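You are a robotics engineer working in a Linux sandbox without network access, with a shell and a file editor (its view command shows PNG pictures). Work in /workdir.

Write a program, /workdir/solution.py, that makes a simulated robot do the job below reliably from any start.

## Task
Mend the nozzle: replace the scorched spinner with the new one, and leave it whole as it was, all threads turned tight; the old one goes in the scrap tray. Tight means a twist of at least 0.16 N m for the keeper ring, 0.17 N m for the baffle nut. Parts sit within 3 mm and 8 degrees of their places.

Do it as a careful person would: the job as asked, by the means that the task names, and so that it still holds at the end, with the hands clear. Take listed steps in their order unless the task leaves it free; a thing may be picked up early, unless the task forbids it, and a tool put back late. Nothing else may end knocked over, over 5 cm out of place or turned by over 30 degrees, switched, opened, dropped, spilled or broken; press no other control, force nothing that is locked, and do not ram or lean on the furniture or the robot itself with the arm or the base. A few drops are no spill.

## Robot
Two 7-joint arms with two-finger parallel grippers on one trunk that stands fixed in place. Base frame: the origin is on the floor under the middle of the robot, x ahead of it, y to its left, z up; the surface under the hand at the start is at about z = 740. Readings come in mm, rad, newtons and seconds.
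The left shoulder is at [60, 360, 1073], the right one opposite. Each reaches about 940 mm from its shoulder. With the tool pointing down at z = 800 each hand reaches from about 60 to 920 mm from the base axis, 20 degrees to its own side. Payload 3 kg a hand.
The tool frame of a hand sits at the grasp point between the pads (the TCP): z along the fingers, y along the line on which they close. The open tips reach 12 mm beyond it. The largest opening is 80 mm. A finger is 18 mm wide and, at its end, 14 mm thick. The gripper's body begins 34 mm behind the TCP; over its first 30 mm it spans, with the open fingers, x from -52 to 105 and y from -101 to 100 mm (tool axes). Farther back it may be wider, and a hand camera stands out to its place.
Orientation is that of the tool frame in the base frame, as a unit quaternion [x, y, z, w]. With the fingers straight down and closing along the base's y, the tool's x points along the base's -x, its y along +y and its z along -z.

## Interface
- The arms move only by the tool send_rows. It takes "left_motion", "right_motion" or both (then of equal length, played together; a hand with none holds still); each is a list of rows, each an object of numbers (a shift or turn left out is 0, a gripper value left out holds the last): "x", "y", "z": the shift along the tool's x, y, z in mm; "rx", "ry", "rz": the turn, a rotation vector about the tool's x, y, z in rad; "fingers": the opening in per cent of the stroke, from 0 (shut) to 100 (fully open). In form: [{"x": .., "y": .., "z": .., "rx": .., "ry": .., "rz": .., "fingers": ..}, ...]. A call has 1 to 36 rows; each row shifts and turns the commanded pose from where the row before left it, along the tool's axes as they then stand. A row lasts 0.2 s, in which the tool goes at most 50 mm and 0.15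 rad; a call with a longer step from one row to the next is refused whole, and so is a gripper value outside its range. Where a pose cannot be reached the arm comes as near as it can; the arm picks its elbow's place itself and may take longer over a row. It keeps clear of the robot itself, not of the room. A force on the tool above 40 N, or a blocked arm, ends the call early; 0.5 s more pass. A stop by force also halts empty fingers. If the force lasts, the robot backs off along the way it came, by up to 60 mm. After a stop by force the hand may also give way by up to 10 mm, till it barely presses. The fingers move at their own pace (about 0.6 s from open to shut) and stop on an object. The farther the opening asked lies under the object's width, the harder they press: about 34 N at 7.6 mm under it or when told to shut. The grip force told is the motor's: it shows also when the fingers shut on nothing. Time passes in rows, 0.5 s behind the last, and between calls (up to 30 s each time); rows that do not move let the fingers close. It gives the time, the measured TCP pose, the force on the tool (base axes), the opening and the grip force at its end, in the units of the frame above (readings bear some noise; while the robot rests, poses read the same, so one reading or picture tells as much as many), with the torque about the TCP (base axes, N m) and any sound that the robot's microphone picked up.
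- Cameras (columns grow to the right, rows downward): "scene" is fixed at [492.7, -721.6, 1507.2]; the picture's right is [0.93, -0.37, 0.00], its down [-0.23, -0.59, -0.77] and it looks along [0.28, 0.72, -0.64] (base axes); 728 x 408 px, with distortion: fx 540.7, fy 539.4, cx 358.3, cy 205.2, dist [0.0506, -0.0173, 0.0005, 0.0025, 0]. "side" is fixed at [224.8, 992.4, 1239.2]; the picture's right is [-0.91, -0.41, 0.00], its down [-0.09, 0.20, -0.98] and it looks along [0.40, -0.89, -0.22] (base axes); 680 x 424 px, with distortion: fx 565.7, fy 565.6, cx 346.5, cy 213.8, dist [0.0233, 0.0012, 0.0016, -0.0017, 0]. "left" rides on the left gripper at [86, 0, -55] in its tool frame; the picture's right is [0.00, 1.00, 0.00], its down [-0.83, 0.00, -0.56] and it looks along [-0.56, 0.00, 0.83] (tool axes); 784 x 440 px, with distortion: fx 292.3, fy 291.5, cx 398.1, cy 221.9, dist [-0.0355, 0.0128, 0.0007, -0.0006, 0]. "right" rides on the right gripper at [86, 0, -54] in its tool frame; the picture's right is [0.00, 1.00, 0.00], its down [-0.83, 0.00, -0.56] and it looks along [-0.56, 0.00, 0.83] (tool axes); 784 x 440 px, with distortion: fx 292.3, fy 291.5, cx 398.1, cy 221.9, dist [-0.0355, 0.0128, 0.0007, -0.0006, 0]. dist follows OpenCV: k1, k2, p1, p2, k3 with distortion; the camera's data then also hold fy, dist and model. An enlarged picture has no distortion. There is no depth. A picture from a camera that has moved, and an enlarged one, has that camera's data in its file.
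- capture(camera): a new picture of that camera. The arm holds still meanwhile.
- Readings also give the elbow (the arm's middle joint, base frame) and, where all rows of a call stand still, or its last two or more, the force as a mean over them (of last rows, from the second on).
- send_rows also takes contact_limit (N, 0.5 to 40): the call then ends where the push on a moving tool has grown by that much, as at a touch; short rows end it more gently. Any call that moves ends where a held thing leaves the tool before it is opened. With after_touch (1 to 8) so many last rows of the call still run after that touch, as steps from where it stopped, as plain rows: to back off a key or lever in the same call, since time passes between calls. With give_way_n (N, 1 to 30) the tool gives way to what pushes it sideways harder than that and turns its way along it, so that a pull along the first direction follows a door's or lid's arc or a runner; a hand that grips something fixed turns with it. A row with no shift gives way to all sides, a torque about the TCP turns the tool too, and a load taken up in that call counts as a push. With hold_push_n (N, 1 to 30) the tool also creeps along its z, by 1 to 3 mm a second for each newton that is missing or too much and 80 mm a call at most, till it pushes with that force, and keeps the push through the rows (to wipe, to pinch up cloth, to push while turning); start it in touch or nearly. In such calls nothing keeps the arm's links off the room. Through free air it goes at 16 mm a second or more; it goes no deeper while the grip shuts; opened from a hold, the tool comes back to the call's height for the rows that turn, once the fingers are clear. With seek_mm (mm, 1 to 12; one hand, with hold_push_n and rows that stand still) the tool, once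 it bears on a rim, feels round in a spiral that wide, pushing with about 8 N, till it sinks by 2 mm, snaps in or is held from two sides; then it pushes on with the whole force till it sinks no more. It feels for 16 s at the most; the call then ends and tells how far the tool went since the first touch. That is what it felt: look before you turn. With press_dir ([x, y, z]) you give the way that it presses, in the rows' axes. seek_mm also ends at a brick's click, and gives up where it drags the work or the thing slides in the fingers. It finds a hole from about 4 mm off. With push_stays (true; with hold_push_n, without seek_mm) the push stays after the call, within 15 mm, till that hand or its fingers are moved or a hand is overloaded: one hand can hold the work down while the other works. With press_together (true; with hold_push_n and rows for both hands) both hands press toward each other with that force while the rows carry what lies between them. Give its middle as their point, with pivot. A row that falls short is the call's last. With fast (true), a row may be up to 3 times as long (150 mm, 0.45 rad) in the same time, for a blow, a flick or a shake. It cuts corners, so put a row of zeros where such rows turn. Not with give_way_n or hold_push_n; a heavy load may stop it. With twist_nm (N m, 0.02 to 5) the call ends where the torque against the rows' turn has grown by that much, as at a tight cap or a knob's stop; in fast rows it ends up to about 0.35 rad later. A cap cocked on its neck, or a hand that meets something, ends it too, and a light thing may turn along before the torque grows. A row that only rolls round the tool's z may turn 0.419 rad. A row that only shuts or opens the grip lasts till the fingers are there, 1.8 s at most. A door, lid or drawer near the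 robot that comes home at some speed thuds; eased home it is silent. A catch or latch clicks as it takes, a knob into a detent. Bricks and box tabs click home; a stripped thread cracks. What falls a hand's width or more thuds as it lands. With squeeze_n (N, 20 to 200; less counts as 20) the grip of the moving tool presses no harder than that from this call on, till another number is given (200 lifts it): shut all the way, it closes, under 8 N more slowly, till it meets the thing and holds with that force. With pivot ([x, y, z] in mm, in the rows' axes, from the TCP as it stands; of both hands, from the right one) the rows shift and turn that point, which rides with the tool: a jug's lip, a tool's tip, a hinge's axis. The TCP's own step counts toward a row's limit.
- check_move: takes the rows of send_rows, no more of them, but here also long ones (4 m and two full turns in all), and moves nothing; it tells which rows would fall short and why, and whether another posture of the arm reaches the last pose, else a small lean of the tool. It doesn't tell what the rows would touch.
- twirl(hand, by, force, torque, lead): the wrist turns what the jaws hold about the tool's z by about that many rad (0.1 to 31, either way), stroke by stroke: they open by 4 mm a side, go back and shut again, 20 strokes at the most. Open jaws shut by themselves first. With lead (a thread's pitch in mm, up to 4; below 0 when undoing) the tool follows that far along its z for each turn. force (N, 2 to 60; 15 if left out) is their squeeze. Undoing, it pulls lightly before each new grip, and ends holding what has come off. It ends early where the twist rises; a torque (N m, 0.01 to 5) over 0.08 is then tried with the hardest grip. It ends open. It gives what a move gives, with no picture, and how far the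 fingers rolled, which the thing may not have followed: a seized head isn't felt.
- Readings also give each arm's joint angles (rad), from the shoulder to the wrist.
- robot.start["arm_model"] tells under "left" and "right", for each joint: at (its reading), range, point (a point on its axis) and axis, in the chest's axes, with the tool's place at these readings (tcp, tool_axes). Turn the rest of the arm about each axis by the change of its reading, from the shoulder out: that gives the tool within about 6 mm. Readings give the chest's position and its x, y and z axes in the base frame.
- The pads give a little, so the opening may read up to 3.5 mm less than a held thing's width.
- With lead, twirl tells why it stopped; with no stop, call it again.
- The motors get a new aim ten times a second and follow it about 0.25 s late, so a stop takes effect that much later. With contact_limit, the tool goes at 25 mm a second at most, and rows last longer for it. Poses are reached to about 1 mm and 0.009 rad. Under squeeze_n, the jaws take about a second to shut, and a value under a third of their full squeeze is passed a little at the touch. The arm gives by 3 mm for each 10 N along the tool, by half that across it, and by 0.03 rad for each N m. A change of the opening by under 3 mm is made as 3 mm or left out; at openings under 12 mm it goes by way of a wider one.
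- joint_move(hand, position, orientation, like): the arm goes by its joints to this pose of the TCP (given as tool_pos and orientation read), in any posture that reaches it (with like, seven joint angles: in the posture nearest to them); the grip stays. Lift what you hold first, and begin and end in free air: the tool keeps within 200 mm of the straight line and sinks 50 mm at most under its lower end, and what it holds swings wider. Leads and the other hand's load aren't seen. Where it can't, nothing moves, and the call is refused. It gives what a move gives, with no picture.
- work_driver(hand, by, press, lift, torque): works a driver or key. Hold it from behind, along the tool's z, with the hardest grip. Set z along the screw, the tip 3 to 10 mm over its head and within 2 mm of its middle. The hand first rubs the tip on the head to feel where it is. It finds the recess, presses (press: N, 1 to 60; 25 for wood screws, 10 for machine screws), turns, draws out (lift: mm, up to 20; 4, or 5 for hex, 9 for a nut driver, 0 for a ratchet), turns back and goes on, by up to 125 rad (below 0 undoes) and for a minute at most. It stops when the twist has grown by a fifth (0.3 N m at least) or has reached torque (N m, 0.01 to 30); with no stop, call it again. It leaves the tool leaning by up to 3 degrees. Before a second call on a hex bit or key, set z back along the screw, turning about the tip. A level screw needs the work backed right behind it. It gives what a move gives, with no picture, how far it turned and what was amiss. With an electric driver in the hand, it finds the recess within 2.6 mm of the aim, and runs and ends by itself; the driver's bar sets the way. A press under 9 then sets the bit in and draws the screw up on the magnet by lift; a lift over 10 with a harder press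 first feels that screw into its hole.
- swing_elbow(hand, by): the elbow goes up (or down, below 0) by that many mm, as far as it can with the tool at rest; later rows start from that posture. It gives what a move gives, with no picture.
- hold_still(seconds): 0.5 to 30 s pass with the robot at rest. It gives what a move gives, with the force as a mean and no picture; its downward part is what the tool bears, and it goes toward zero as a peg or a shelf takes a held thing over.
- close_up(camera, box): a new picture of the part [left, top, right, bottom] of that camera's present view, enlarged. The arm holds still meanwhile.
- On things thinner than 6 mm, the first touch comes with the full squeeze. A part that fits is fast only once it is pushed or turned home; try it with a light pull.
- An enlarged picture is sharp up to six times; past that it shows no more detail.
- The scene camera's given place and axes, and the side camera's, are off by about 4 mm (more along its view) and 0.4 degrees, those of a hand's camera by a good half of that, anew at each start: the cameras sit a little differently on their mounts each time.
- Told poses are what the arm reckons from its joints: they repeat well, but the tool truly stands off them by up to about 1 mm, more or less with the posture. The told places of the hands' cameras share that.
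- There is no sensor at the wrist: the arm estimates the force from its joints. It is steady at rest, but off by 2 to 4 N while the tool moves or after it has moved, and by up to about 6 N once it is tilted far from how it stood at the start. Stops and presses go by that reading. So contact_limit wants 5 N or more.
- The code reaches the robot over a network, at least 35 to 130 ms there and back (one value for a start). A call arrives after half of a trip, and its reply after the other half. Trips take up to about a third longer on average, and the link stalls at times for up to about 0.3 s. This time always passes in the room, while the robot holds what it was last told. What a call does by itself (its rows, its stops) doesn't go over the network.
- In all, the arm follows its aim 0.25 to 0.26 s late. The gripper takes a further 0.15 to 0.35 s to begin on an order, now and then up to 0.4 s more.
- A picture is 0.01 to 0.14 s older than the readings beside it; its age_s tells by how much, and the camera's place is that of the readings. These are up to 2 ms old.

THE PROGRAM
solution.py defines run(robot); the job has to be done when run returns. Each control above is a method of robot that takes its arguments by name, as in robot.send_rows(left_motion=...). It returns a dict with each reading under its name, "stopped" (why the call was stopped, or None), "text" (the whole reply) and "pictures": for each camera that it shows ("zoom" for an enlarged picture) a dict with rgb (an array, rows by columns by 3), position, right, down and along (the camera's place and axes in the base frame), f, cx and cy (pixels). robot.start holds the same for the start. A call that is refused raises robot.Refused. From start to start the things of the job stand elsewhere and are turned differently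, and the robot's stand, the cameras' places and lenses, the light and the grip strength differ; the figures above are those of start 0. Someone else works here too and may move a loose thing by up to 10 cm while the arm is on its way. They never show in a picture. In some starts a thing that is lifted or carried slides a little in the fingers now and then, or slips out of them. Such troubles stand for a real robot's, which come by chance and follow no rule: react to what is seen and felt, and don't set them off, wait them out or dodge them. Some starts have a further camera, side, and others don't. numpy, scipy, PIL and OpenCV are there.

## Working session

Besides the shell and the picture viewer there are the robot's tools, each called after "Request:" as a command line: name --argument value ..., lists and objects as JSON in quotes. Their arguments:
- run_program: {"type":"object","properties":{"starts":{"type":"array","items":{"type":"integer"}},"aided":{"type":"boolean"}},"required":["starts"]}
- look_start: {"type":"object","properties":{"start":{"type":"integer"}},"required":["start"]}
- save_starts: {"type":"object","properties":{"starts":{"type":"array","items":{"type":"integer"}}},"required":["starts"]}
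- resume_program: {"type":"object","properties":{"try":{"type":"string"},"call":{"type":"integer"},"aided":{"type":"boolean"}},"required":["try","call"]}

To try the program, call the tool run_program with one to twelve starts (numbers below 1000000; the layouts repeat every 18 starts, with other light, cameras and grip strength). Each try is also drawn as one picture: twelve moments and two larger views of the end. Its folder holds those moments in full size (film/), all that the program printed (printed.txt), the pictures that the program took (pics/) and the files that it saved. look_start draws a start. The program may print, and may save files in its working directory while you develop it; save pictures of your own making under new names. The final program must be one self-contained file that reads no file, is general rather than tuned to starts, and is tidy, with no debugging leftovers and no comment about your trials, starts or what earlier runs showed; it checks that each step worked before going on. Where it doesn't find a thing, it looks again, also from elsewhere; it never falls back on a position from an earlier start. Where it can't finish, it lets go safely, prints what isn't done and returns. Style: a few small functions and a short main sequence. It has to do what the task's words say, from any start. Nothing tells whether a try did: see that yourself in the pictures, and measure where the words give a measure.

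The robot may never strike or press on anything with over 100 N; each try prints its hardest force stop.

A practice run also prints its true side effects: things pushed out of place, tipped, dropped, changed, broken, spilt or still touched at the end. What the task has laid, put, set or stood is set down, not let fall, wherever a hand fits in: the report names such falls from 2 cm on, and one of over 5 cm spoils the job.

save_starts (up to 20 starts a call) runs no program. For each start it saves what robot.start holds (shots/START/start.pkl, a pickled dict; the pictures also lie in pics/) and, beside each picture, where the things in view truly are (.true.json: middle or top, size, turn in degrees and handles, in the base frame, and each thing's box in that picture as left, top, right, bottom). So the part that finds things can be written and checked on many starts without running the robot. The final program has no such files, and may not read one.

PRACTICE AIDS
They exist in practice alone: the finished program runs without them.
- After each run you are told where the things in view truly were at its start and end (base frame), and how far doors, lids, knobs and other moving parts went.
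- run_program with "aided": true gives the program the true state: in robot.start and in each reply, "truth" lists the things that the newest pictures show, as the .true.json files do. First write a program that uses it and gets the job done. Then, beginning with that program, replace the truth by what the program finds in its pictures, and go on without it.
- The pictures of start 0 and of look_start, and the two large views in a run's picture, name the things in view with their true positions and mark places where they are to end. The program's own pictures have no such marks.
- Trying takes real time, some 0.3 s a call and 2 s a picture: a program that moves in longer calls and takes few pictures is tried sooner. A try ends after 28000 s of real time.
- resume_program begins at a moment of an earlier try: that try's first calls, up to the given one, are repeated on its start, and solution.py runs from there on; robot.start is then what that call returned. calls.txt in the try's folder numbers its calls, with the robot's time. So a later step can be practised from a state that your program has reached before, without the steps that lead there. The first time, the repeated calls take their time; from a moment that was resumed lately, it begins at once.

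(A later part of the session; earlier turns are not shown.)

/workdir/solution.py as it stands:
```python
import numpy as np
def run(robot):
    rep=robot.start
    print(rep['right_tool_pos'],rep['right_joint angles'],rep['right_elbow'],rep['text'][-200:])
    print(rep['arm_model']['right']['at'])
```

View /workdir/ov.png

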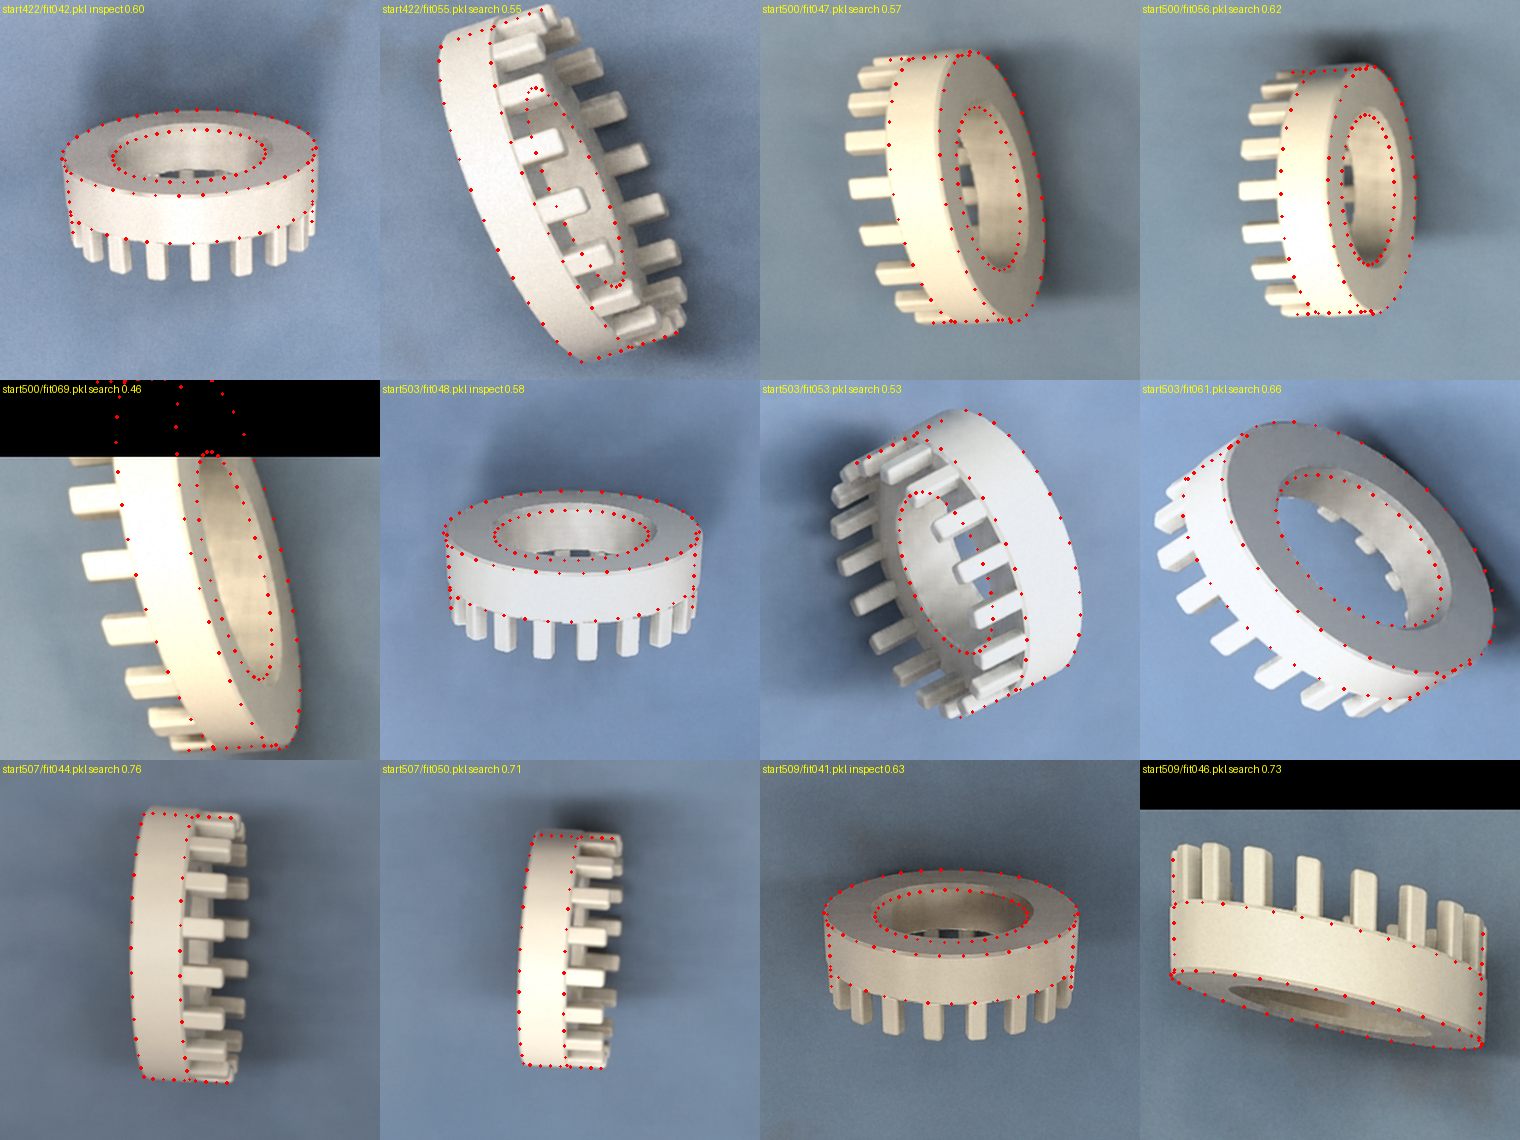

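```bash
cd /workdir && cp main.py solution.py && cmp main.py final_051.py && wc -l main.py && sed -n 1,360p main.py
```

```text
1044 main.py
"""Mend the fog nozzle: swap its scorched spinner for the new one and rebuild the head.

Every step first looks at its part, then does the next thing that is missing, and is
repeated until a look shows that it is done.

Lengths are in mm and angles in rad. The place of a part is the point under its middle, and
its axis is the way its top points. Parts are found by laying their outlines over the edges
in the pictures of the hand cameras.
"""
from contextlib import suppress
from dataclasses import dataclass, field, replace
from itertools import zip_longest
from operator import itemgetter

import cv2
import numpy as np
from scipy.spatial.transform import Rotation

FIRST = itemgetter(0)
UP = np.array([0.0, 0.0, 1.0])
TABLE = 740.0        # height of the bench, until it has been felt
HEAD_TOP = 185.0     # top of the baffle nut over the bench
WALL = 9.0           # of the bumper, at its lip
TIP = 12.0           # reach of the fingertips beyond the TCP
REACH = 835.0        # level distance from the shoulder at which a hand still works
TWISTS = (0.35, 0.35, 0.35, 0.28, 0.28, 0.22, 0.22)    # N m; the lower ones serve where the pads slip first
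SEEN = 0.55          # edge score from which a part counts as seen
SURE = 0.15          # margin of a sighting from which the search for a better one ends
UNSEEN = 0.0, None, UP
LOOKOUTS = ((560, -130), (520, 90), (600, -380), (700, -150), (400, -130))
LEANS = (-0.45, -0.35, -0.2, 0.0, 0.1, 0.2, 0.35, 0.5, 0.7, 0.95)    # of the hand, near the bench
ALL, NEAR, FAR = (-180, 180), (-75, 75), (80, 280)    # arcs in degrees; 0 faces the camera

# The hand as boxes in the tool frame: body, its upper half, side box, camera, wrist.
HAND_BOXES = [((-22, -102, -70), (22, 102, -32)), ((-32, -102, -150), (32, 102, -70)),
              ((-53, -18, -100), (0, 18, -40)), ((0, -18, -100), (112, 18, -45)),
              ((-46, -46, -260), (46, 46, -100))]
FOREARM_BOX = ((-45, -60, -57), (250, 90, 57))    # from the wrist, x toward the elbow
# The nozzle as balls (x along its handle, y, height, radius): body and stem, handle, bail, foot.
NOZZLE_BALLS = np.array([(0, 0, h, 30) for h in range(10, 140, 15)] + [(0, 0, 155, 16), (0, 0, 176, 8)]
                        + [(x, 0, 64 - x / 6, 18) for x in range(30, 86, 9)]
                        + [(x, y, 50, 9) for x in range(-54, 1, 9) for y in (-32, 32)]
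                        + [(-54, y, 48, 8) for y in range(-24, 25, 12)]
                        + [(x, y, 0, 12) for x in (-30, 0, 30) for y in (-40, 40)], float)
TRAY_BALLS = np.array([(x, y, 24, 6) for x in range(-60, 61, 10) for y in (-50, 50)]
                      + [(x, y, 24, 6) for x in (-65, 65) for y in range(-50, 51, 10)], float)


class Mishap(Exception):
    """A step went wrong, but may be tried again."""


@dataclass(eq=False)
class Part:
    name: str
    width: float
    height: float
    seat: float             # its underside over the bench when it is home on the nozzle
    grip: float             # the TCP over its underside when it is held
    top: tuple              # the circles that show from above: (radius, height, arc)
    under: tuple = None     # those that show when it is upside down, if they differ
    pitch: float = 0.0      # of its thread
    thread: float = 0.0     # how far over the seat its thread begins
    at: np.ndarray = None   # where it was last seen or put
    axis: np.ndarray = field(default_factory=UP.copy)
    fast: bool = False      # tightened or snapped home
    tried: list = field(default_factory=list)    # (yaw, lean) of the grips that missed it

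    def middle(self, axis):
        """From its place to its middle."""
        return (abs(axis[2]) * self.height + np.hypot(*axis[:2]) * self.width) / 2 * UP

    def edges(self, places, axis, eye):
        """Points along each edge that the eye would see, for each of the places."""
        middles, circles = places + self.middle(axis), self.top
        sight = eye - middles.mean(0)
        if sight @ axis < 0:
            axis, circles = -axis, self.under or self.top
        if sight @ axis < 0.2 * np.linalg.norm(sight):
            circles = [circle for circle in circles if circle[0] > self.width / 2 - 2]
        side = np.cross(axis, eye - middles)[:, None]
        side /= np.linalg.norm(side, axis=-1, keepdims=True)
        bases, front = (middles - self.height / 2 * axis)[:, None], np.cross(side, axis)
        for radius, height, (first, last) in circles:
            angle = np.radians(np.arange(first + 5, last, 10))[:, None]
            yield bases + height * axis + radius * (np.cos(angle) * front + np.sin(angle) * side)
        if abs(axis[2]) < 0.5:
            for flank in (side, -side):
                along = np.arange(1, self.height, 2)[:, None] * axis
                yield bases + (self.width / 2 - 0.7) * flank + along


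@dataclass
class Load:
    """A part in the fingers: its width there, and its middle and axis in the tool frame."""
    part: Part
    width: float
    middle: np.ndarray
    axis: np.ndarray


def make_parts():
    teeth = ((14.1, 9, ALL), (23.5, 8.9, NEAR), (23.5, 0.5, NEAR))
    back = ((14.1, 15, ALL), (23.3, 16, ALL), (23.3, 16, FAR), (23.5, 7.5, NEAR))
    return (Part('rubber bumper', 59, 54, 116, 41,
                 ((28.7, 53.9, ALL), (20.6, 52.2, ALL), (22.6, 54, FAR), (28.7, 0.3, NEAR)),
                 ((28.4, 53.9, ALL), (24.6, 52.6, ALL), (25.1, 54, NEAR), (28.7, 0.3, NEAR))),
            Part('baffle nut', 25, 12, 173, 15,
                 ((3.4, 12, ALL), (12, 11.7, FAR), (12.1, 0.3, NEAR)),
                 ((3.3, 11.2, ALL), (12, 11.7, FAR), (12.1, 0.3, NEAR)), pitch=1.0, thread=6.1),
            Part('baffle disc', 35, 8, 165, 14,
                 ((17, 8, FAR), (17.5, 7.6, NEAR), (4.6, 8, ALL), (17.5, 0.6, NEAR))),
            Part('keeper ring', 38, 15, 149.3, 21,
                 ((14.1, 15, ALL), (14.1, 15, ALL), (18.7, 14.9, ALL), (18.7, 0.3, NEAR)),
                 ((14.1, 14, ALL), (15.1, 15, ALL), (18.7, 14.9, ALL), (18.7, 0.3, NEAR)),
                 pitch=1.5, thread=5.2),
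            Part('scorched spinner', 47, 16, 140, 14.5, teeth, back),
            Part('new spinner', 47, 16, 140, 14.5, teeth, back))


# ---------------------------------------------------------------- pictures

def level(a, b):
    """Distance between places as seen from above."""
    return np.linalg.norm((np.asarray(a) - b)[..., :2], axis=-1)


def heading(turn):
    return np.array([np.cos(turn), np.sin(turn), 0.0])


def bearing(vector):
    return np.arctan2(vector[1], vector[0])


def grid(centre, reach, step):
    """A block of points round the centre, out to `reach` (x, y, z)."""
    axes = [np.arange(-int(r / step), int(r / step) + 1) * step for r in reach]
    return centre + np.stack(np.meshgrid(*axes, indexing='ij'), -1)


class View:
    """One picture, with the camera that took it."""

    def __init__(self, picture, shift):
        self.camera = picture
        self.eye = np.asarray(picture['position']) + shift
        self.light = np.log(picture['rgb'].astype(np.float32) + 15)
        self.fields = {}

    def project(self, points):
        camera, ray = self.camera, points - self.eye
        depth = np.maximum(ray @ camera['along'], 1.0)
        x, y = ray @ camera['right'] / depth, ray @ camera['down'] / depth
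        if 'dist' in camera:
            k1, k2, p1, p2, _ = camera['dist']
            r2 = x * x + y * y
            gain = 1 + k1 * r2 + k2 * r2 * r2
            x, y = (x * gain + 2 * p1 * x * y + p2 * (r2 + 2 * x * x),
                    y * gain + 2 * p2 * x * y + p1 * (r2 + 2 * y * y))
        return np.stack([camera['cx'] + camera['f'] * x,
                         camera['cy'] + camera.get('fy', camera['f']) * y], -1).astype(np.float32)

    def colours(self, points):
        """Log red, green and blue at a table of points; 0 outside the picture."""
        return cv2.remap(self.light, self.project(points), None, cv2.INTER_LINEAR)

    def edge_field(self, blur):
        """Direction (as a doubled angle) and local prominence of the edges."""
        light = cv2.GaussianBlur(self.light, (0, 0), blur)
        gx, gy = cv2.Sobel(light, -1, 1, 0) / 8, cv2.Sobel(light, -1, 0, 1) / 8
        size = np.sqrt((gx * gx + gy * gy).sum(2)) + 1e-6
        way = np.dstack([(gx * gx - gy * gy).sum(2), (2 * gx * gy).sum(2)])
        usual = cv2.GaussianBlur(size, (0, 0), 1 + 4 * blur) + 0.006 / blur
        return way / (size * (size / 2 + usual))[..., None]

    def match(self, part, axis, places, slack):
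        """How well the part, give or take `slack`, lies on edges at each of the places."""
        blur = slack * self.camera['f'] / np.linalg.norm(self.eye - places.mean(0)) / 2
        blur = round(max(0.8, blur), 1)
        if blur not in self.fields:
            self.fields[blur] = self.edge_field(blur)
        votes = []
        for points in part.edges(places, axis, self.eye):
            pixels = self.project(points)
            tx, ty = np.moveaxis(np.gradient(pixels, axis=1), -1, 0)
            a, b = np.moveaxis(cv2.remap(self.fields[blur], pixels, None, cv2.INTER_LINEAR), -1, 0)
            votes.append((a * (ty * ty - tx * tx) - 2 * b * tx * ty) / (tx * tx + ty * ty + 1e-9))
        return np.hstack(votes).mean(1)


def peak(views, part, axis, places, slack):
    """The best score at any of the places, and that place."""
    scores = np.mean([view.match(part, axis, places, slack) for view in views], 0)
    return scores.max(), places[scores.argmax()]


def fit(views, part, guess, reach, axis=UP):
    """The score and the place where the part fits best, within `reach` (x, y, z) of the guess."""
    best, near = np.asarray(guess), reach
    for step in (1.0, 0.4, 0.15):
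        places = grid(best, near, step).reshape(-1, 3)
        places = places[(np.abs(places - guess) <= np.add(reach, 0.01)).all(1)]
        score, best = peak(views, part, axis, places, step)
        near = np.minimum(reach, 2.5 * step)
    return score, best


def fit_tilted(views, part, trials, reach):
    """Score, place and axis of the part, from the best of the trials (axis, places)."""
    poses = [(*peak(views, part, axis, places.reshape(-1, 3), 1.5), axis) for axis, places in trials]
    likely = sorted(poses, key=FIRST)[-40:]
    return max(((*fit(views, part, guess, reach, axis), axis) for _, guess, axis in likely), key=FIRST)


def bench_map(height):
    """Points 2 mm apart over all of the bench that the hands reach."""
    return grid(np.array([620, -100, height]), (330, 520, 0), 2.0)[:, :, 0]


def tint(view, table, points):
    """The colours at the points, less the bench's own colour; nan outside the picture."""
    everywhere = view.colours(bench_map(table)[::4, ::4])
    colours = view.colours(points)
    colours[colours[..., 0] < 2.5] = np.nan
    return colours - np.median(everywhere[everywhere[..., 0] > 2.5], axis=0)


def is_bare(tints):
    return (np.abs(tints[..., 0] - tints[..., 2]) < 0.22) & (np.abs(tints[..., 1]) < 0.5)


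def summits(places, scores, apart):
    """Up to three places, well apart, where the scores are highest."""
    for _ in range(3):
        if scores.max() > 0.3:
            best = places[scores.argmax()]
            yield best
            scores = np.where(level(places, best) < apart, 0, scores)


def likely_places(view, table, part, height):
    """Places in a wide picture that may hold the part upright."""
    places = bench_map(height)
    tints = tint(view, table, places + part.middle(UP))
    covered = np.float32(~is_bare(tints) & ~np.isnan(tints[..., 0]))
    trials = places[cv2.blur(covered, (int(part.width / 2),) * 2) > 0.3][:32000]
    return summits(trials, view.match(part, UP, trials, 2.0), 20) if len(trials) else []


def changed_places(view, before, table, part, known):
    """Places where something has come to lie since the picture before, but for the known balls."""
    places = bench_map(table)
    points = places + part.middle(UP)
    tints = tint(view, table, points)
    fresh = ~is_bare(tints) & (np.abs(tints - tint(before, table, points)).max(-1) > 0.25)
    sight = (points - view.eye) / np.linalg.norm(points - view.eye, axis=-1, keepdims=True)
    for middle, radius in known:
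        fresh &= np.linalg.norm(np.cross(sight, middle - view.eye), axis=-1) > radius
    density = cv2.GaussianBlur(np.float32(fresh), (0, 0), part.width / 6)
    return summits(places.reshape(-1, 3), density.ravel(), part.width)


def is_scorched(view, table, spinner, place, axis):
    """The two spinners have one shape, but the scorched one is dark brown."""
    ring = replace(spinner, top=((22, 7, ALL),), under=((22, 12, ALL),))
    red, green, blue = np.median(tint(view, table, next(ring.edges(place[None], axis, view.eye)))[0], 0)
    return red - blue - green > 1.0


def tray_outline(view, table):
    """Middle and turn of the yellow tray, and how much of it shows (1 for all)."""
    points = bench_map(table + 17)
    red, green, blue = np.moveaxis(tint(view, table, points), -1, 0)
    yellow = np.uint8((green - blue > 0.55) & (red - green < 0.75 * (green - blue)))
    yellow = cv2.morphologyEx(yellow, cv2.MORPH_OPEN, np.ones((3, 3)))
    outlines = cv2.findContours(yellow, cv2.RETR_EXTERNAL, cv2.CHAIN_APPROX_NONE)[0]
    if not outlines:
        return None, 0.0, 0.0
    columns, rows = max(outlines, key=cv2.contourArea)[:, 0].T
    middle, (a, b), turn = cv2.minAreaRect(np.float32(points[rows, columns, :2]))
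    shown = min(max(a, b) / 130, min(a, b) / 100)
    return np.array([*middle, table + 4]), np.radians(turn if a > b else turn + 90), shown


def handle_direction(views, foot):
    """The turn at which a dark bar stands out from the nozzle's body."""
    bar = np.array([[(x, y, 64) for x in range(44, 90, 4)] for y in (0, -6, 6, -26, 26)], float)
    turns = np.radians(np.arange(0, 360, 2))
    contrast = []
    for turn in turns:
        points = foot + Rotation.from_euler('z', turn).apply(bar.reshape(-1, 3)).reshape(bar.shape)
        shades = [view.colours(points)[..., 2] for view in views]
        contrast.append(sum(np.maximum(s[3:].min(0) - s[:3].max(0), 0).mean() for s in shades))
    return turns[np.argmax(contrast)]


# ---------------------------------------------------------------- hands

def attitude(yaw, lean=0.0):
    """Tool axes: pointing down, turned by `yaw`, then leant about the closing line."""
    return Rotation.from_euler('ZY', [yaw, np.pi + lean]).as_matrix()


def rotation_between(a, b):
    return Rotation.from_matrix(a.T @ b).as_rotvec()


class Hand:
    """One arm. Rows start from the commanded pose, so that is tracked beside the measured one."""

    def __init__(self, robot, side):
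        self.robot, self.side = robot, side
        self.sign = 1 if side == 'left' else -1
        self.shoulder = np.array([60.0, 360 * self.sign, 1073])
        self.middle_yaw = -1.2 * self.sign
        self.camera_shift = np.zeros(3)
        self.camera_doubt = 8    # how far off the camera's height may be
        self.load = None
        self.read(robot.start, resync=True)
        self.opening = self.gap    # the last one asked for

    def read(self, reply, resync=False):
        self.position = np.array(reply[self.side + '_tool_pos'], float)
        self.axes = Rotation.from_quat(reply[self.side + '_orientation']).as_matrix()
        self.gap = reply[self.side + '_finger_gap']
        self.text, self.stopped = reply['text'], reply['stopped']
        if resync or self.stopped or 'out of reach' in self.text:
            self.aim, self.aim_axes = self.position, self.axes

    def yaw(self):
        turn = np.arctan2(-self.aim_axes[0, 1], self.aim_axes[1, 1]) - self.middle_yaw
        return self.middle_yaw + (turn + np.pi) % (2 * np.pi) - np.pi

    def lean(self):
        return np.arcsin(self.aim_axes[2, 0])

    def rows(self, stops, step, turn=0.14):
        """Rows that lead through the stops (place, yaw, lean), each with the pose it ends in."""
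        place, axes, yaw, lean = self.aim, self.aim_axes, self.yaw(), self.lean()
        for goal, goal_yaw, goal_lean in stops:
            swing = abs(goal_yaw - yaw) + abs(goal_lean - lean) + 0.03
            count = int(max(np.linalg.norm(goal - place) / step, swing / turn)) + 1
            for line in np.linspace([*place, yaw, lean], [*goal, goal_yaw, goal_lean], count + 1)[1:]:
                after = attitude(*line[3:])
                values = [*(line[:3] - place) @ axes, *rotation_between(axes, after)]
                place, axes, (yaw, lean) = line[:3], after, line[3:]
                yield dict(zip(('x', 'y', 'z', 'rx', 'ry', 'rz'), map(float, values))), place, axes

    def send(self, rows, resync=False, **options):
        self.read(self.robot.send_rows(**{self.side + '_motion': rows}, **options), resync)
        if self.load and ('left the tool' in self.text or self.gap < 2):
            self.load.part.at, self.load = None, None
            raise Mishap('it slipped out of the fingers')
        if 'out of reach' in self.text:
            raise Mishap('the arm does not reach there')

    def follow(self, stops, step=40, **options):
        """Move straight from stop to stop; True if something stopped the hand on the way."""
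        path = list(self.rows(stops, step))
```

```bash
cd /workdir && sed -n 360,720p main.py
```

```text
        path = list(self.rows(stops, step))
        for i in range(0, len(path), 36):
            _, self.aim, self.aim_axes = path[i:i + 36][-1]
            self.send([row for row, _, _ in path[i:i + 36]], **options)
            if self.stopped:
                return True
        self.aim = self.aim + (self.position - self.aim) / 2
        drift = rotation_between(self.aim_axes, self.axes)
        self.aim_axes = self.aim_axes @ Rotation.from_rotvec(drift / 2).as_matrix()
        return False

    def feel(self, place, **options):
        return self.follow([(place, self.yaw(), self.lean())], **options)

    def go(self, stops, **options):
        if self.follow(stops, **options):
            raise Mishap('the hand met something')

    def move(self, place, yaw=None, lean=None, **options):
        yaw, lean = self.yaw() if yaw is None else yaw, self.lean() if lean is None else lean
        self.go([(place, yaw, lean)], **options)

    def reaches(self, stops):
        rows = [row for row, _, _ in self.rows(stops, 60, 0.3)]
        return 'fall short' not in self.robot.check_move(**{self.side + '_motion': rows})['text']

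    def open(self, gap):
        self.load, self.opening = None, gap
        self.send([{'fingers': min(100.0, gap / 0.8)}])

    def close(self, width, give=3.5):
        self.send([{'fingers': 0.0}], squeeze_n=200)
        if not width - give < self.gap < width + 2:
            raise Mishap(f'the fingers closed to {self.gap} mm, not on the part')

    def twirl(self, **options):
        """Returns how far the fingers rolled."""
        reply = self.robot.twirl(hand=self.side, force=30, **options)
        self.read(reply, resync=True)
        return reply.get('fingers rolled', 0.0)

    def look(self):
        picture = self.robot.capture(camera=self.side)['pictures'][self.side]
        return View(picture, self.axes @ self.camera_shift)

    def close_up(self, wide, part, place, margin):
        """An enlarged picture of the part and the margin round it."""
        corners = grid(0, (1, 1, 1), 1.0).reshape(-1, 3)
        pixels = wide.project(place + part.middle(UP) + corners * (part.width / 2 + np.array(margin)))
        size = np.array(wide.light.shape[1::-1])
        half = np.clip(np.ptp(pixels, axis=0) / size, 1 / 6, 1).max() * size / 2
        middle = np.clip((pixels.min(0) + pixels.max(0)) / 2, half, size - half)
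        box = [int(v) for v in (*(middle - half), *(middle + half))]
        picture = self.robot.close_up(camera=self.side, box=box)['pictures']['zoom']
        return View(picture, self.axes @ self.camera_shift)


def room_round(boxes, origins, axes, balls):
    """The least room between the balls and the boxes, set at each of the origins."""
    low, high = np.array(boxes, float).transpose(1, 0, 2)[:, :, None, None]
    centres = (balls[:, :3] - origins[:, None]) @ axes
    outside = np.maximum(0, np.maximum(low - centres, centres - high))
    return (np.linalg.norm(outside, axis=-1) - balls[:, 3]).min()


def clearance(hand, path, axes, gap, balls, table):
    """The least room round hand and forearm while the TCP is at the points of the path."""
    fingers = [((-9, -gap / 2 - 15, -34), (9, gap / 2 + 15, TIP)),
               ((-9, -gap / 2 - 26, -34), (9, gap / 2 + 26, -14))]
    flange = path - 207 * axes[:, 2]
    arm = Rotation.from_euler('ZY', [bearing(hand.shoulder - flange[0]), -0.3]).as_matrix()
    inward = arm[:, 0] - (arm[:, 0] @ axes[:, 2]) * axes[:, 2]
    return min(room_round(HAND_BOXES + fingers, path, axes, balls),
               room_round([FOREARM_BOX], flange + 88 * inward / np.linalg.norm(inward), arm, balls),
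               path[:, 2].min() + (np.array(HAND_BOXES) * axes[2]).min(1).sum(1).min() - table)


# ---------------------------------------------------------------- the bench

class Bench:
    """The hands, and what is known of the things before them."""

    def __init__(self, robot):
        self.robot = robot
        self.left, self.right = Hand(robot, 'left'), Hand(robot, 'right')
        self.parts = make_parts()
        self.bumper, self.nut, self.disc, self.keeper, self.old, self.new = self.parts
        self.table = TABLE
        self.foot = None        # where the nozzle's axis meets the bench
        self.handle = 0.0       # turn of the nozzle's handle
        self.tray = None        # middle of its floor, and its turn
        self.bare = False       # which points of the bench map were seen to be bare
        self.leaflet = np.zeros((0, 4))    # as balls
        self.before = []        # the pictures from the lookouts before anything was moved

    def other(self, hand):
        return self.left if hand is self.right else self.right

    def on_nozzle(self, part):
        return part.at[2] > self.table + 100

    def cocked(self, part):
        return self.on_nozzle(part) and part.axis[2] < 1

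    def seat(self, part):
        return self.foot + part.seat * UP

    def obstacles(self, but):
        """Balls (x, y, z, radius) that cover all that is known to stand there, but for one part."""
        def placed(balls, origin, turn):
            return np.c_[origin + Rotation.from_euler('z', turn).apply(balls[:, :3]), balls[:, 3]]
        balls = [placed(NOZZLE_BALLS, self.foot, self.handle), self.leaflet]
        if self.tray:
            balls.append(placed(TRAY_BALLS, self.tray[0] - 4 * UP, self.tray[1]))
        for part in self.parts:
            if part is not but and part.at is not None:
                top = part.at + 2 * part.middle(part.axis)
                balls.append([[*(top - part.width / 3 * UP), part.width / 2 + 2]])
        return np.vstack(balls)


def clear_height(bench, hand):
    """The height of the TCP at which fingers and load pass over the nozzle."""
    hanging = hand.load.middle[2] + hand.load.part.width / 2 if hand.load else 0
    return bench.table + HEAD_TOP + 15 + max(TIP, hanging)


def way_up(bench, hand, place, yaw, lean):
    """Stops from a pose out along the tool, then straight up till the hand is over everything."""
    corner = place - attitude(yaw, lean)[:, 2] * max(0, bench.table + 75 - place[2]) / np.cos(lean)
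    top = corner + max(0, clear_height(bench, hand) - corner[2]) * UP
    return [(place, yaw, lean), (corner, yaw, lean), (top, yaw, lean)]


def rise_clear(bench, hand):
    if hand.aim[2] < clear_height(bench, hand) - 2:
        hand.go(way_up(bench, hand, hand.aim, hand.yaw(), hand.lean())[1:], step=20)


def travel(bench, hand, place, yaw, lean=0.0):
    """Bring the hand to a pose: over everything, and warily where it may meet something."""
    stops = [(place, yaw, lean)]
    aside = np.linalg.norm(((place - hand.aim) @ hand.aim_axes)[:2])
    if aside > 8 or abs(yaw - hand.yaw()) + abs(lean - hand.lean()) > 0.1:
        *stops, top = way_up(bench, hand, place, yaw, lean)
        rise_clear(bench, hand)
        hand.move(*top)
    if place[2] < min(hand.aim[2], clear_height(bench, hand)) - 1:
        hand.go(stops[::-1], step=5, contact_limit=10)
    elif np.linalg.norm(place - hand.aim) > 2:
        hand.go(stops[:1], step=20)


def rest(bench, hand):
    place = np.array([400, 470 * hand.sign, bench.table + 350])
    if np.linalg.norm(hand.aim - place) > 20:
        travel(bench, hand, place, 0.0)


def use(bench, hand):
    """Clear the bench for one hand."""
    rest(bench, bench.other(hand))
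    return hand


def attitudes(hand):
    for lean in LEANS:
        for yaw in hand.middle_yaw + np.arange(-2.7, 2.71, 0.15):
            yield yaw, lean, attitude(yaw, lean)


def choose(bench, hand, part, poses, least_room=-6):
    """Of the poses (cost, TCP, yaw, lean), the best one that has room round it and is in reach."""
    balls, rated = bench.obstacles(but=part), []
    for cost, tcp, yaw, lean in poses:
        stops, axes = way_up(bench, hand, tcp, yaw, lean), attitude(yaw, lean)
        path = np.r_[np.linspace(tcp, stops[1][0], 5), np.linspace(stops[1][0], stops[2][0], 10)]
        room = clearance(hand, path, axes, part.width + 16, balls, bench.table)
        stretch = level(path - 190 * axes[:, 2], hand.shoulder)
        if room > least_room and stretch.max() < 805:
            strain = abs(stretch.max() - 600) / 50 + 4 * max(0, 320 - stretch.min(), stretch.max() - 780)
            cost += strain + 10 * abs(lean) + 3 * (lean != 0) + 2 * abs(yaw - bearing(tcp - hand.shoulder))
            rated.append((cost + (200 - 20 * room if room < 1 else -min(room, 14)), stops))
    start = way_up(bench, hand, hand.aim, hand.yaw(), hand.lean())[1:]
    higher, lower = (0, 10) if hand.load else (part.width / 2 + 5, 0)
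    for _, ((tcp, yaw, lean), corner, (top, _, _)) in sorted(rated, key=FIRST)[:80]:
        if hand.reaches([*start, (top + higher * UP, yaw, lean), corner, (tcp - lower * UP, yaw, lean)]):
            return tcp, yaw, lean
    raise Mishap('no pose of the hand has room there')


def by_wall(bench, part, lean):
    """Off the nozzle the rubber bumper stays round only if it is held by its wall."""
    return part is bench.bumper and part.axis[2] == 1 and lean == 0 and not bench.on_nozzle(part)


def plan_grip(bench, hand, part, least_room=-6):
    """A grip across the part's axis that lets the hand right it; if there is no room, by its faces."""
    middle, back = part.at + part.middle(part.axis), part.grip - part.height / 2
    if bench.on_nozzle(part):
        yaw = (bearing(part.axis) + np.pi / 2) % np.pi - np.pi / 2
        return middle + back * part.axis[2] * UP, yaw, 0.0
    poses = []
    for yaw, lean, axes in attitudes(hand):
        tcp = middle - (back if part.axis[2] == 1 else 8) * axes[:, 2]
        tcp[2] = max(tcp[2], bench.table + 2 + TIP * np.cos(lean) + 9 * np.sin(abs(lean)))
        if by_wall(bench, part, lean):
            tcp = part.at + (part.height + 1) * UP + (part.width - WALL) / 2 * axes[:, 1]
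        skew = abs(part.axis @ axes[:, 1])
        cost = 150 * sum(np.hypot(yaw - y, lean - l) < 0.4 for y, l in part.tried)
        if skew < 0.08:
            righted = max(attitude(0, later)[2] @ (part.axis @ axes) for later in LEANS)
            poses.append((cost - 100 * righted, tcp, yaw, lean))
        elif skew > 0.75:
            poses.append((cost + 220 - 100 * skew, tcp, yaw, lean))
    return choose(bench, hand, part, poses, least_room)


def plan_release(bench, hand, spot):
    """A pose in which the held part rests on the spot, as upright as it can."""
    load, poses = hand.load, []
    for yaw, lean, axes in attitudes(hand):
        axis = axes @ load.axis
        poses.append((-1000 * axis[2], spot + load.part.middle(axis) - axes @ load.middle, yaw, lean))
    return choose(bench, hand, load.part, poses)


# ---------------------------------------------------------------- finding things

def survey(bench):
    """Wide pictures of the bench, from one lookout after another."""
    hand = use(bench, bench.right)
    for x, y in LOOKOUTS:
        travel(bench, hand, np.array([x, y, bench.table + 340]), 0.0, 0.15)
        if hand.gap < 78:
            hand.open(80)
        view = hand.look()
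        bench.bare = bench.bare | is_bare(tint(view, bench.table, bench_map(bench.table)))
        note_tray(bench, view)
        yield view


def note_tray(bench, view):
    """Note where the tray is, if the picture shows all of it."""
    middle, turn, shown = tray_outline(view, bench.table)
    whole = 0.95 < shown < 1.25
    if whole:
        bench.tray = middle, turn
    return whole


def leaflet_balls(bench):
    """The leaflet leans back over ground at the far edge of the map that was never seen bare."""
    points = bench_map(bench.table)
    covered = 1 - cv2.morphologyEx(np.uint8(bench.bare), cv2.MORPH_OPEN, np.ones((12, 12)))
    for middle in [bench.foot, *(bench.tray or [])[:1]]:
        covered[level(points, middle) < 88] = 0
    patches = cv2.connectedComponents(covered)[1]
    depth = 2 * cv2.distanceTransform(covered * np.isin(patches, patches[-1]), cv2.DIST_L2, 3)[::8, ::8]
    tops = (points[::8, ::8] + (1.4 * depth[..., None] - 16) * UP)[(depth > 4) & (depth < 160)]
    return np.c_[tops, np.full(len(tops), 12)]


def best_pose(view, part, guess, reach, upright, lying):
    """Score, place and axis of the part near the guess; in doubt it rests as it last did."""
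    axes = [UP] + [-UP] * bool(part.under and not upright)
    poses = [(*fit([view], part, guess, reach, axis), axis) for axis in axes]
    if lying:
        span = 180 if part.axis[2] else 78
        turns, places = bearing(part.axis) + np.radians(range(-span, span, 3)), grid(guess, reach, 1.5)
        poses.append(fit_tilted([view], part, [(heading(turn), places) for turn in turns], (2, 2, 0)))
    return max(poses, key=lambda pose: pose[0] + 0.045 * (pose[2][2] == part.axis[2]))


def guesses(bench, wide, before, part, height):
    """Places in a wide picture that are worth a closer look, and whether a thing is new there."""
    known = [(other.at + other.middle(other.axis), np.hypot(other.width, other.height) / 2 + 3)
             for other in bench.parts if other is not part and other.at is not None]
    for place in likely_places(wide, bench.table, part, height):
        if all(level(place, middle) > radius for middle, radius in known):
            yield place, False
    if before:
        known += [(bench.foot + up * UP, 42) for up in (125, 165)]
        yield from ((place, True) for place in changed_places(wide, before, bench.table, part, known))


def search(bench, part, height):
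    """The best sighting (margin, place, axis) on the bench of a part that rests at that height."""
    raised, best = height > bench.table, UNSEEN
    reach = (14, 14, 4 * raised)
    for wide, before in zip_longest(survey(bench), bench.before):
        for guess, fresh in guesses(bench, wide, before, part, height):
            if (level(guess, bench.leaflet[:, :3]) < 30).sum() > 8:
                continue
            view = bench.right.close_up(wide, part, guess, reach)
            score, place, axis = best_pose(view, part, guess, reach, raised, fresh)
            if part in (bench.old, bench.new):
                score *= is_scorched(wide, bench.table, part, place, axis) == (part is bench.old)
            least = SEEN + (0.05 if raised else -0.07 if fresh else 0.25)
            best = max(best, (score - least, place, axis), key=FIRST)
        if best[0] > SURE:
            break
    return best


def look_round(bench, part):
    """The best sighting, from three sides, of a part on the nozzle: level, or cocked on the stem."""
    hand, guess, views = use(bench, bench.right), bench.seat(part) + 16 * UP, []
    for yaw in (1.0, 0.0, -1.0):
        travel(bench, hand, bench.foot + (HEAD_TOP + 65) * UP, yaw)
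        views.append(hand.close_up(hand.look(), part, guess, 15))
    heights, offsets = grid(guess, (0, 0, 18), 1.5)[0], np.arange(1.5, 18, 1.5)[:, None, None]
    trials = [(np.cos(tilt) * UP + np.sin(tilt) * heading(turn), heights + offsets * heading(turn))
              for tilt in np.radians(range(11, 57, 5)) for turn in np.radians(range(0, 360, 8))]
    poses = fit_tilted(views, part, trials, (2, 2, 2)), (*fit(views, part, guess, (1, 1, 18)), UP)
    score, place, axis = max(poses, key=FIRST)
    return score - SEEN + 0.15, place, axis


def inspect(bench, hand, part):
    """Look for the part from over its last place; True if it is there."""
    seated, guess, reach = bench.on_nozzle(part), part.at, (14, 14, hand.camera_doubt)
    if seated:
        rise = 8 + part.height / 5
        guess, reach = bench.seat(part) + (rise - 3) * UP, (0.8, 2, rise)
        travel(bench, hand, bench.seat(part) + (part.height + 55) * UP, 0.0)
    else:
        tcp, yaw, lean = plan_grip(bench, hand, part)
        pose = np.array([*part.at[:2], clear_height(bench, hand)]), yaw, 0.0
        if part.axis[2] == 1 or not hand.reaches([pose]):
            pose = tcp - 55 * attitude(yaw, lean)[:, 2], yaw, lean
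        travel(bench, hand, *pose)
    view = hand.close_up(hand.look(), part, guess, reach)
    score, place, axis = best_pose(view, part, guess, reach, seated, part.axis[2] == 0)
    if score < SEEN - (0.1 if seated or axis[2] == 0 else 0):
        return False
    part.at = np.array([*bench.foot[:2], place[2]] if seated else [*place[:2], guess[2]])
    part.axis = axis
    return True


def nearest_hand(bench, place):
    if level(place, bench.right.shoulder) < max(REACH, level(place, bench.left.shoulder)):
        return bench.right
    return bench.left


def pick_hand(bench, part, first):
    """The hand that is to take the part: the first choice, unless only the other one has room."""
    first = bench.right if bench.on_nozzle(part) else first or nearest_hand(bench, part.at)
    for least_room in (1, -6):
        for hand in (first, bench.other(first)):
            with suppress(Mishap):
                plan_grip(bench, use(bench, hand), part, least_room)
                return hand
    raise Mishap('neither hand can get at it')


def find(bench, part, first=None):
    """Measure the part, wherever it is now, and return the hand that is to take it."""
    for _ in range(3):
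```

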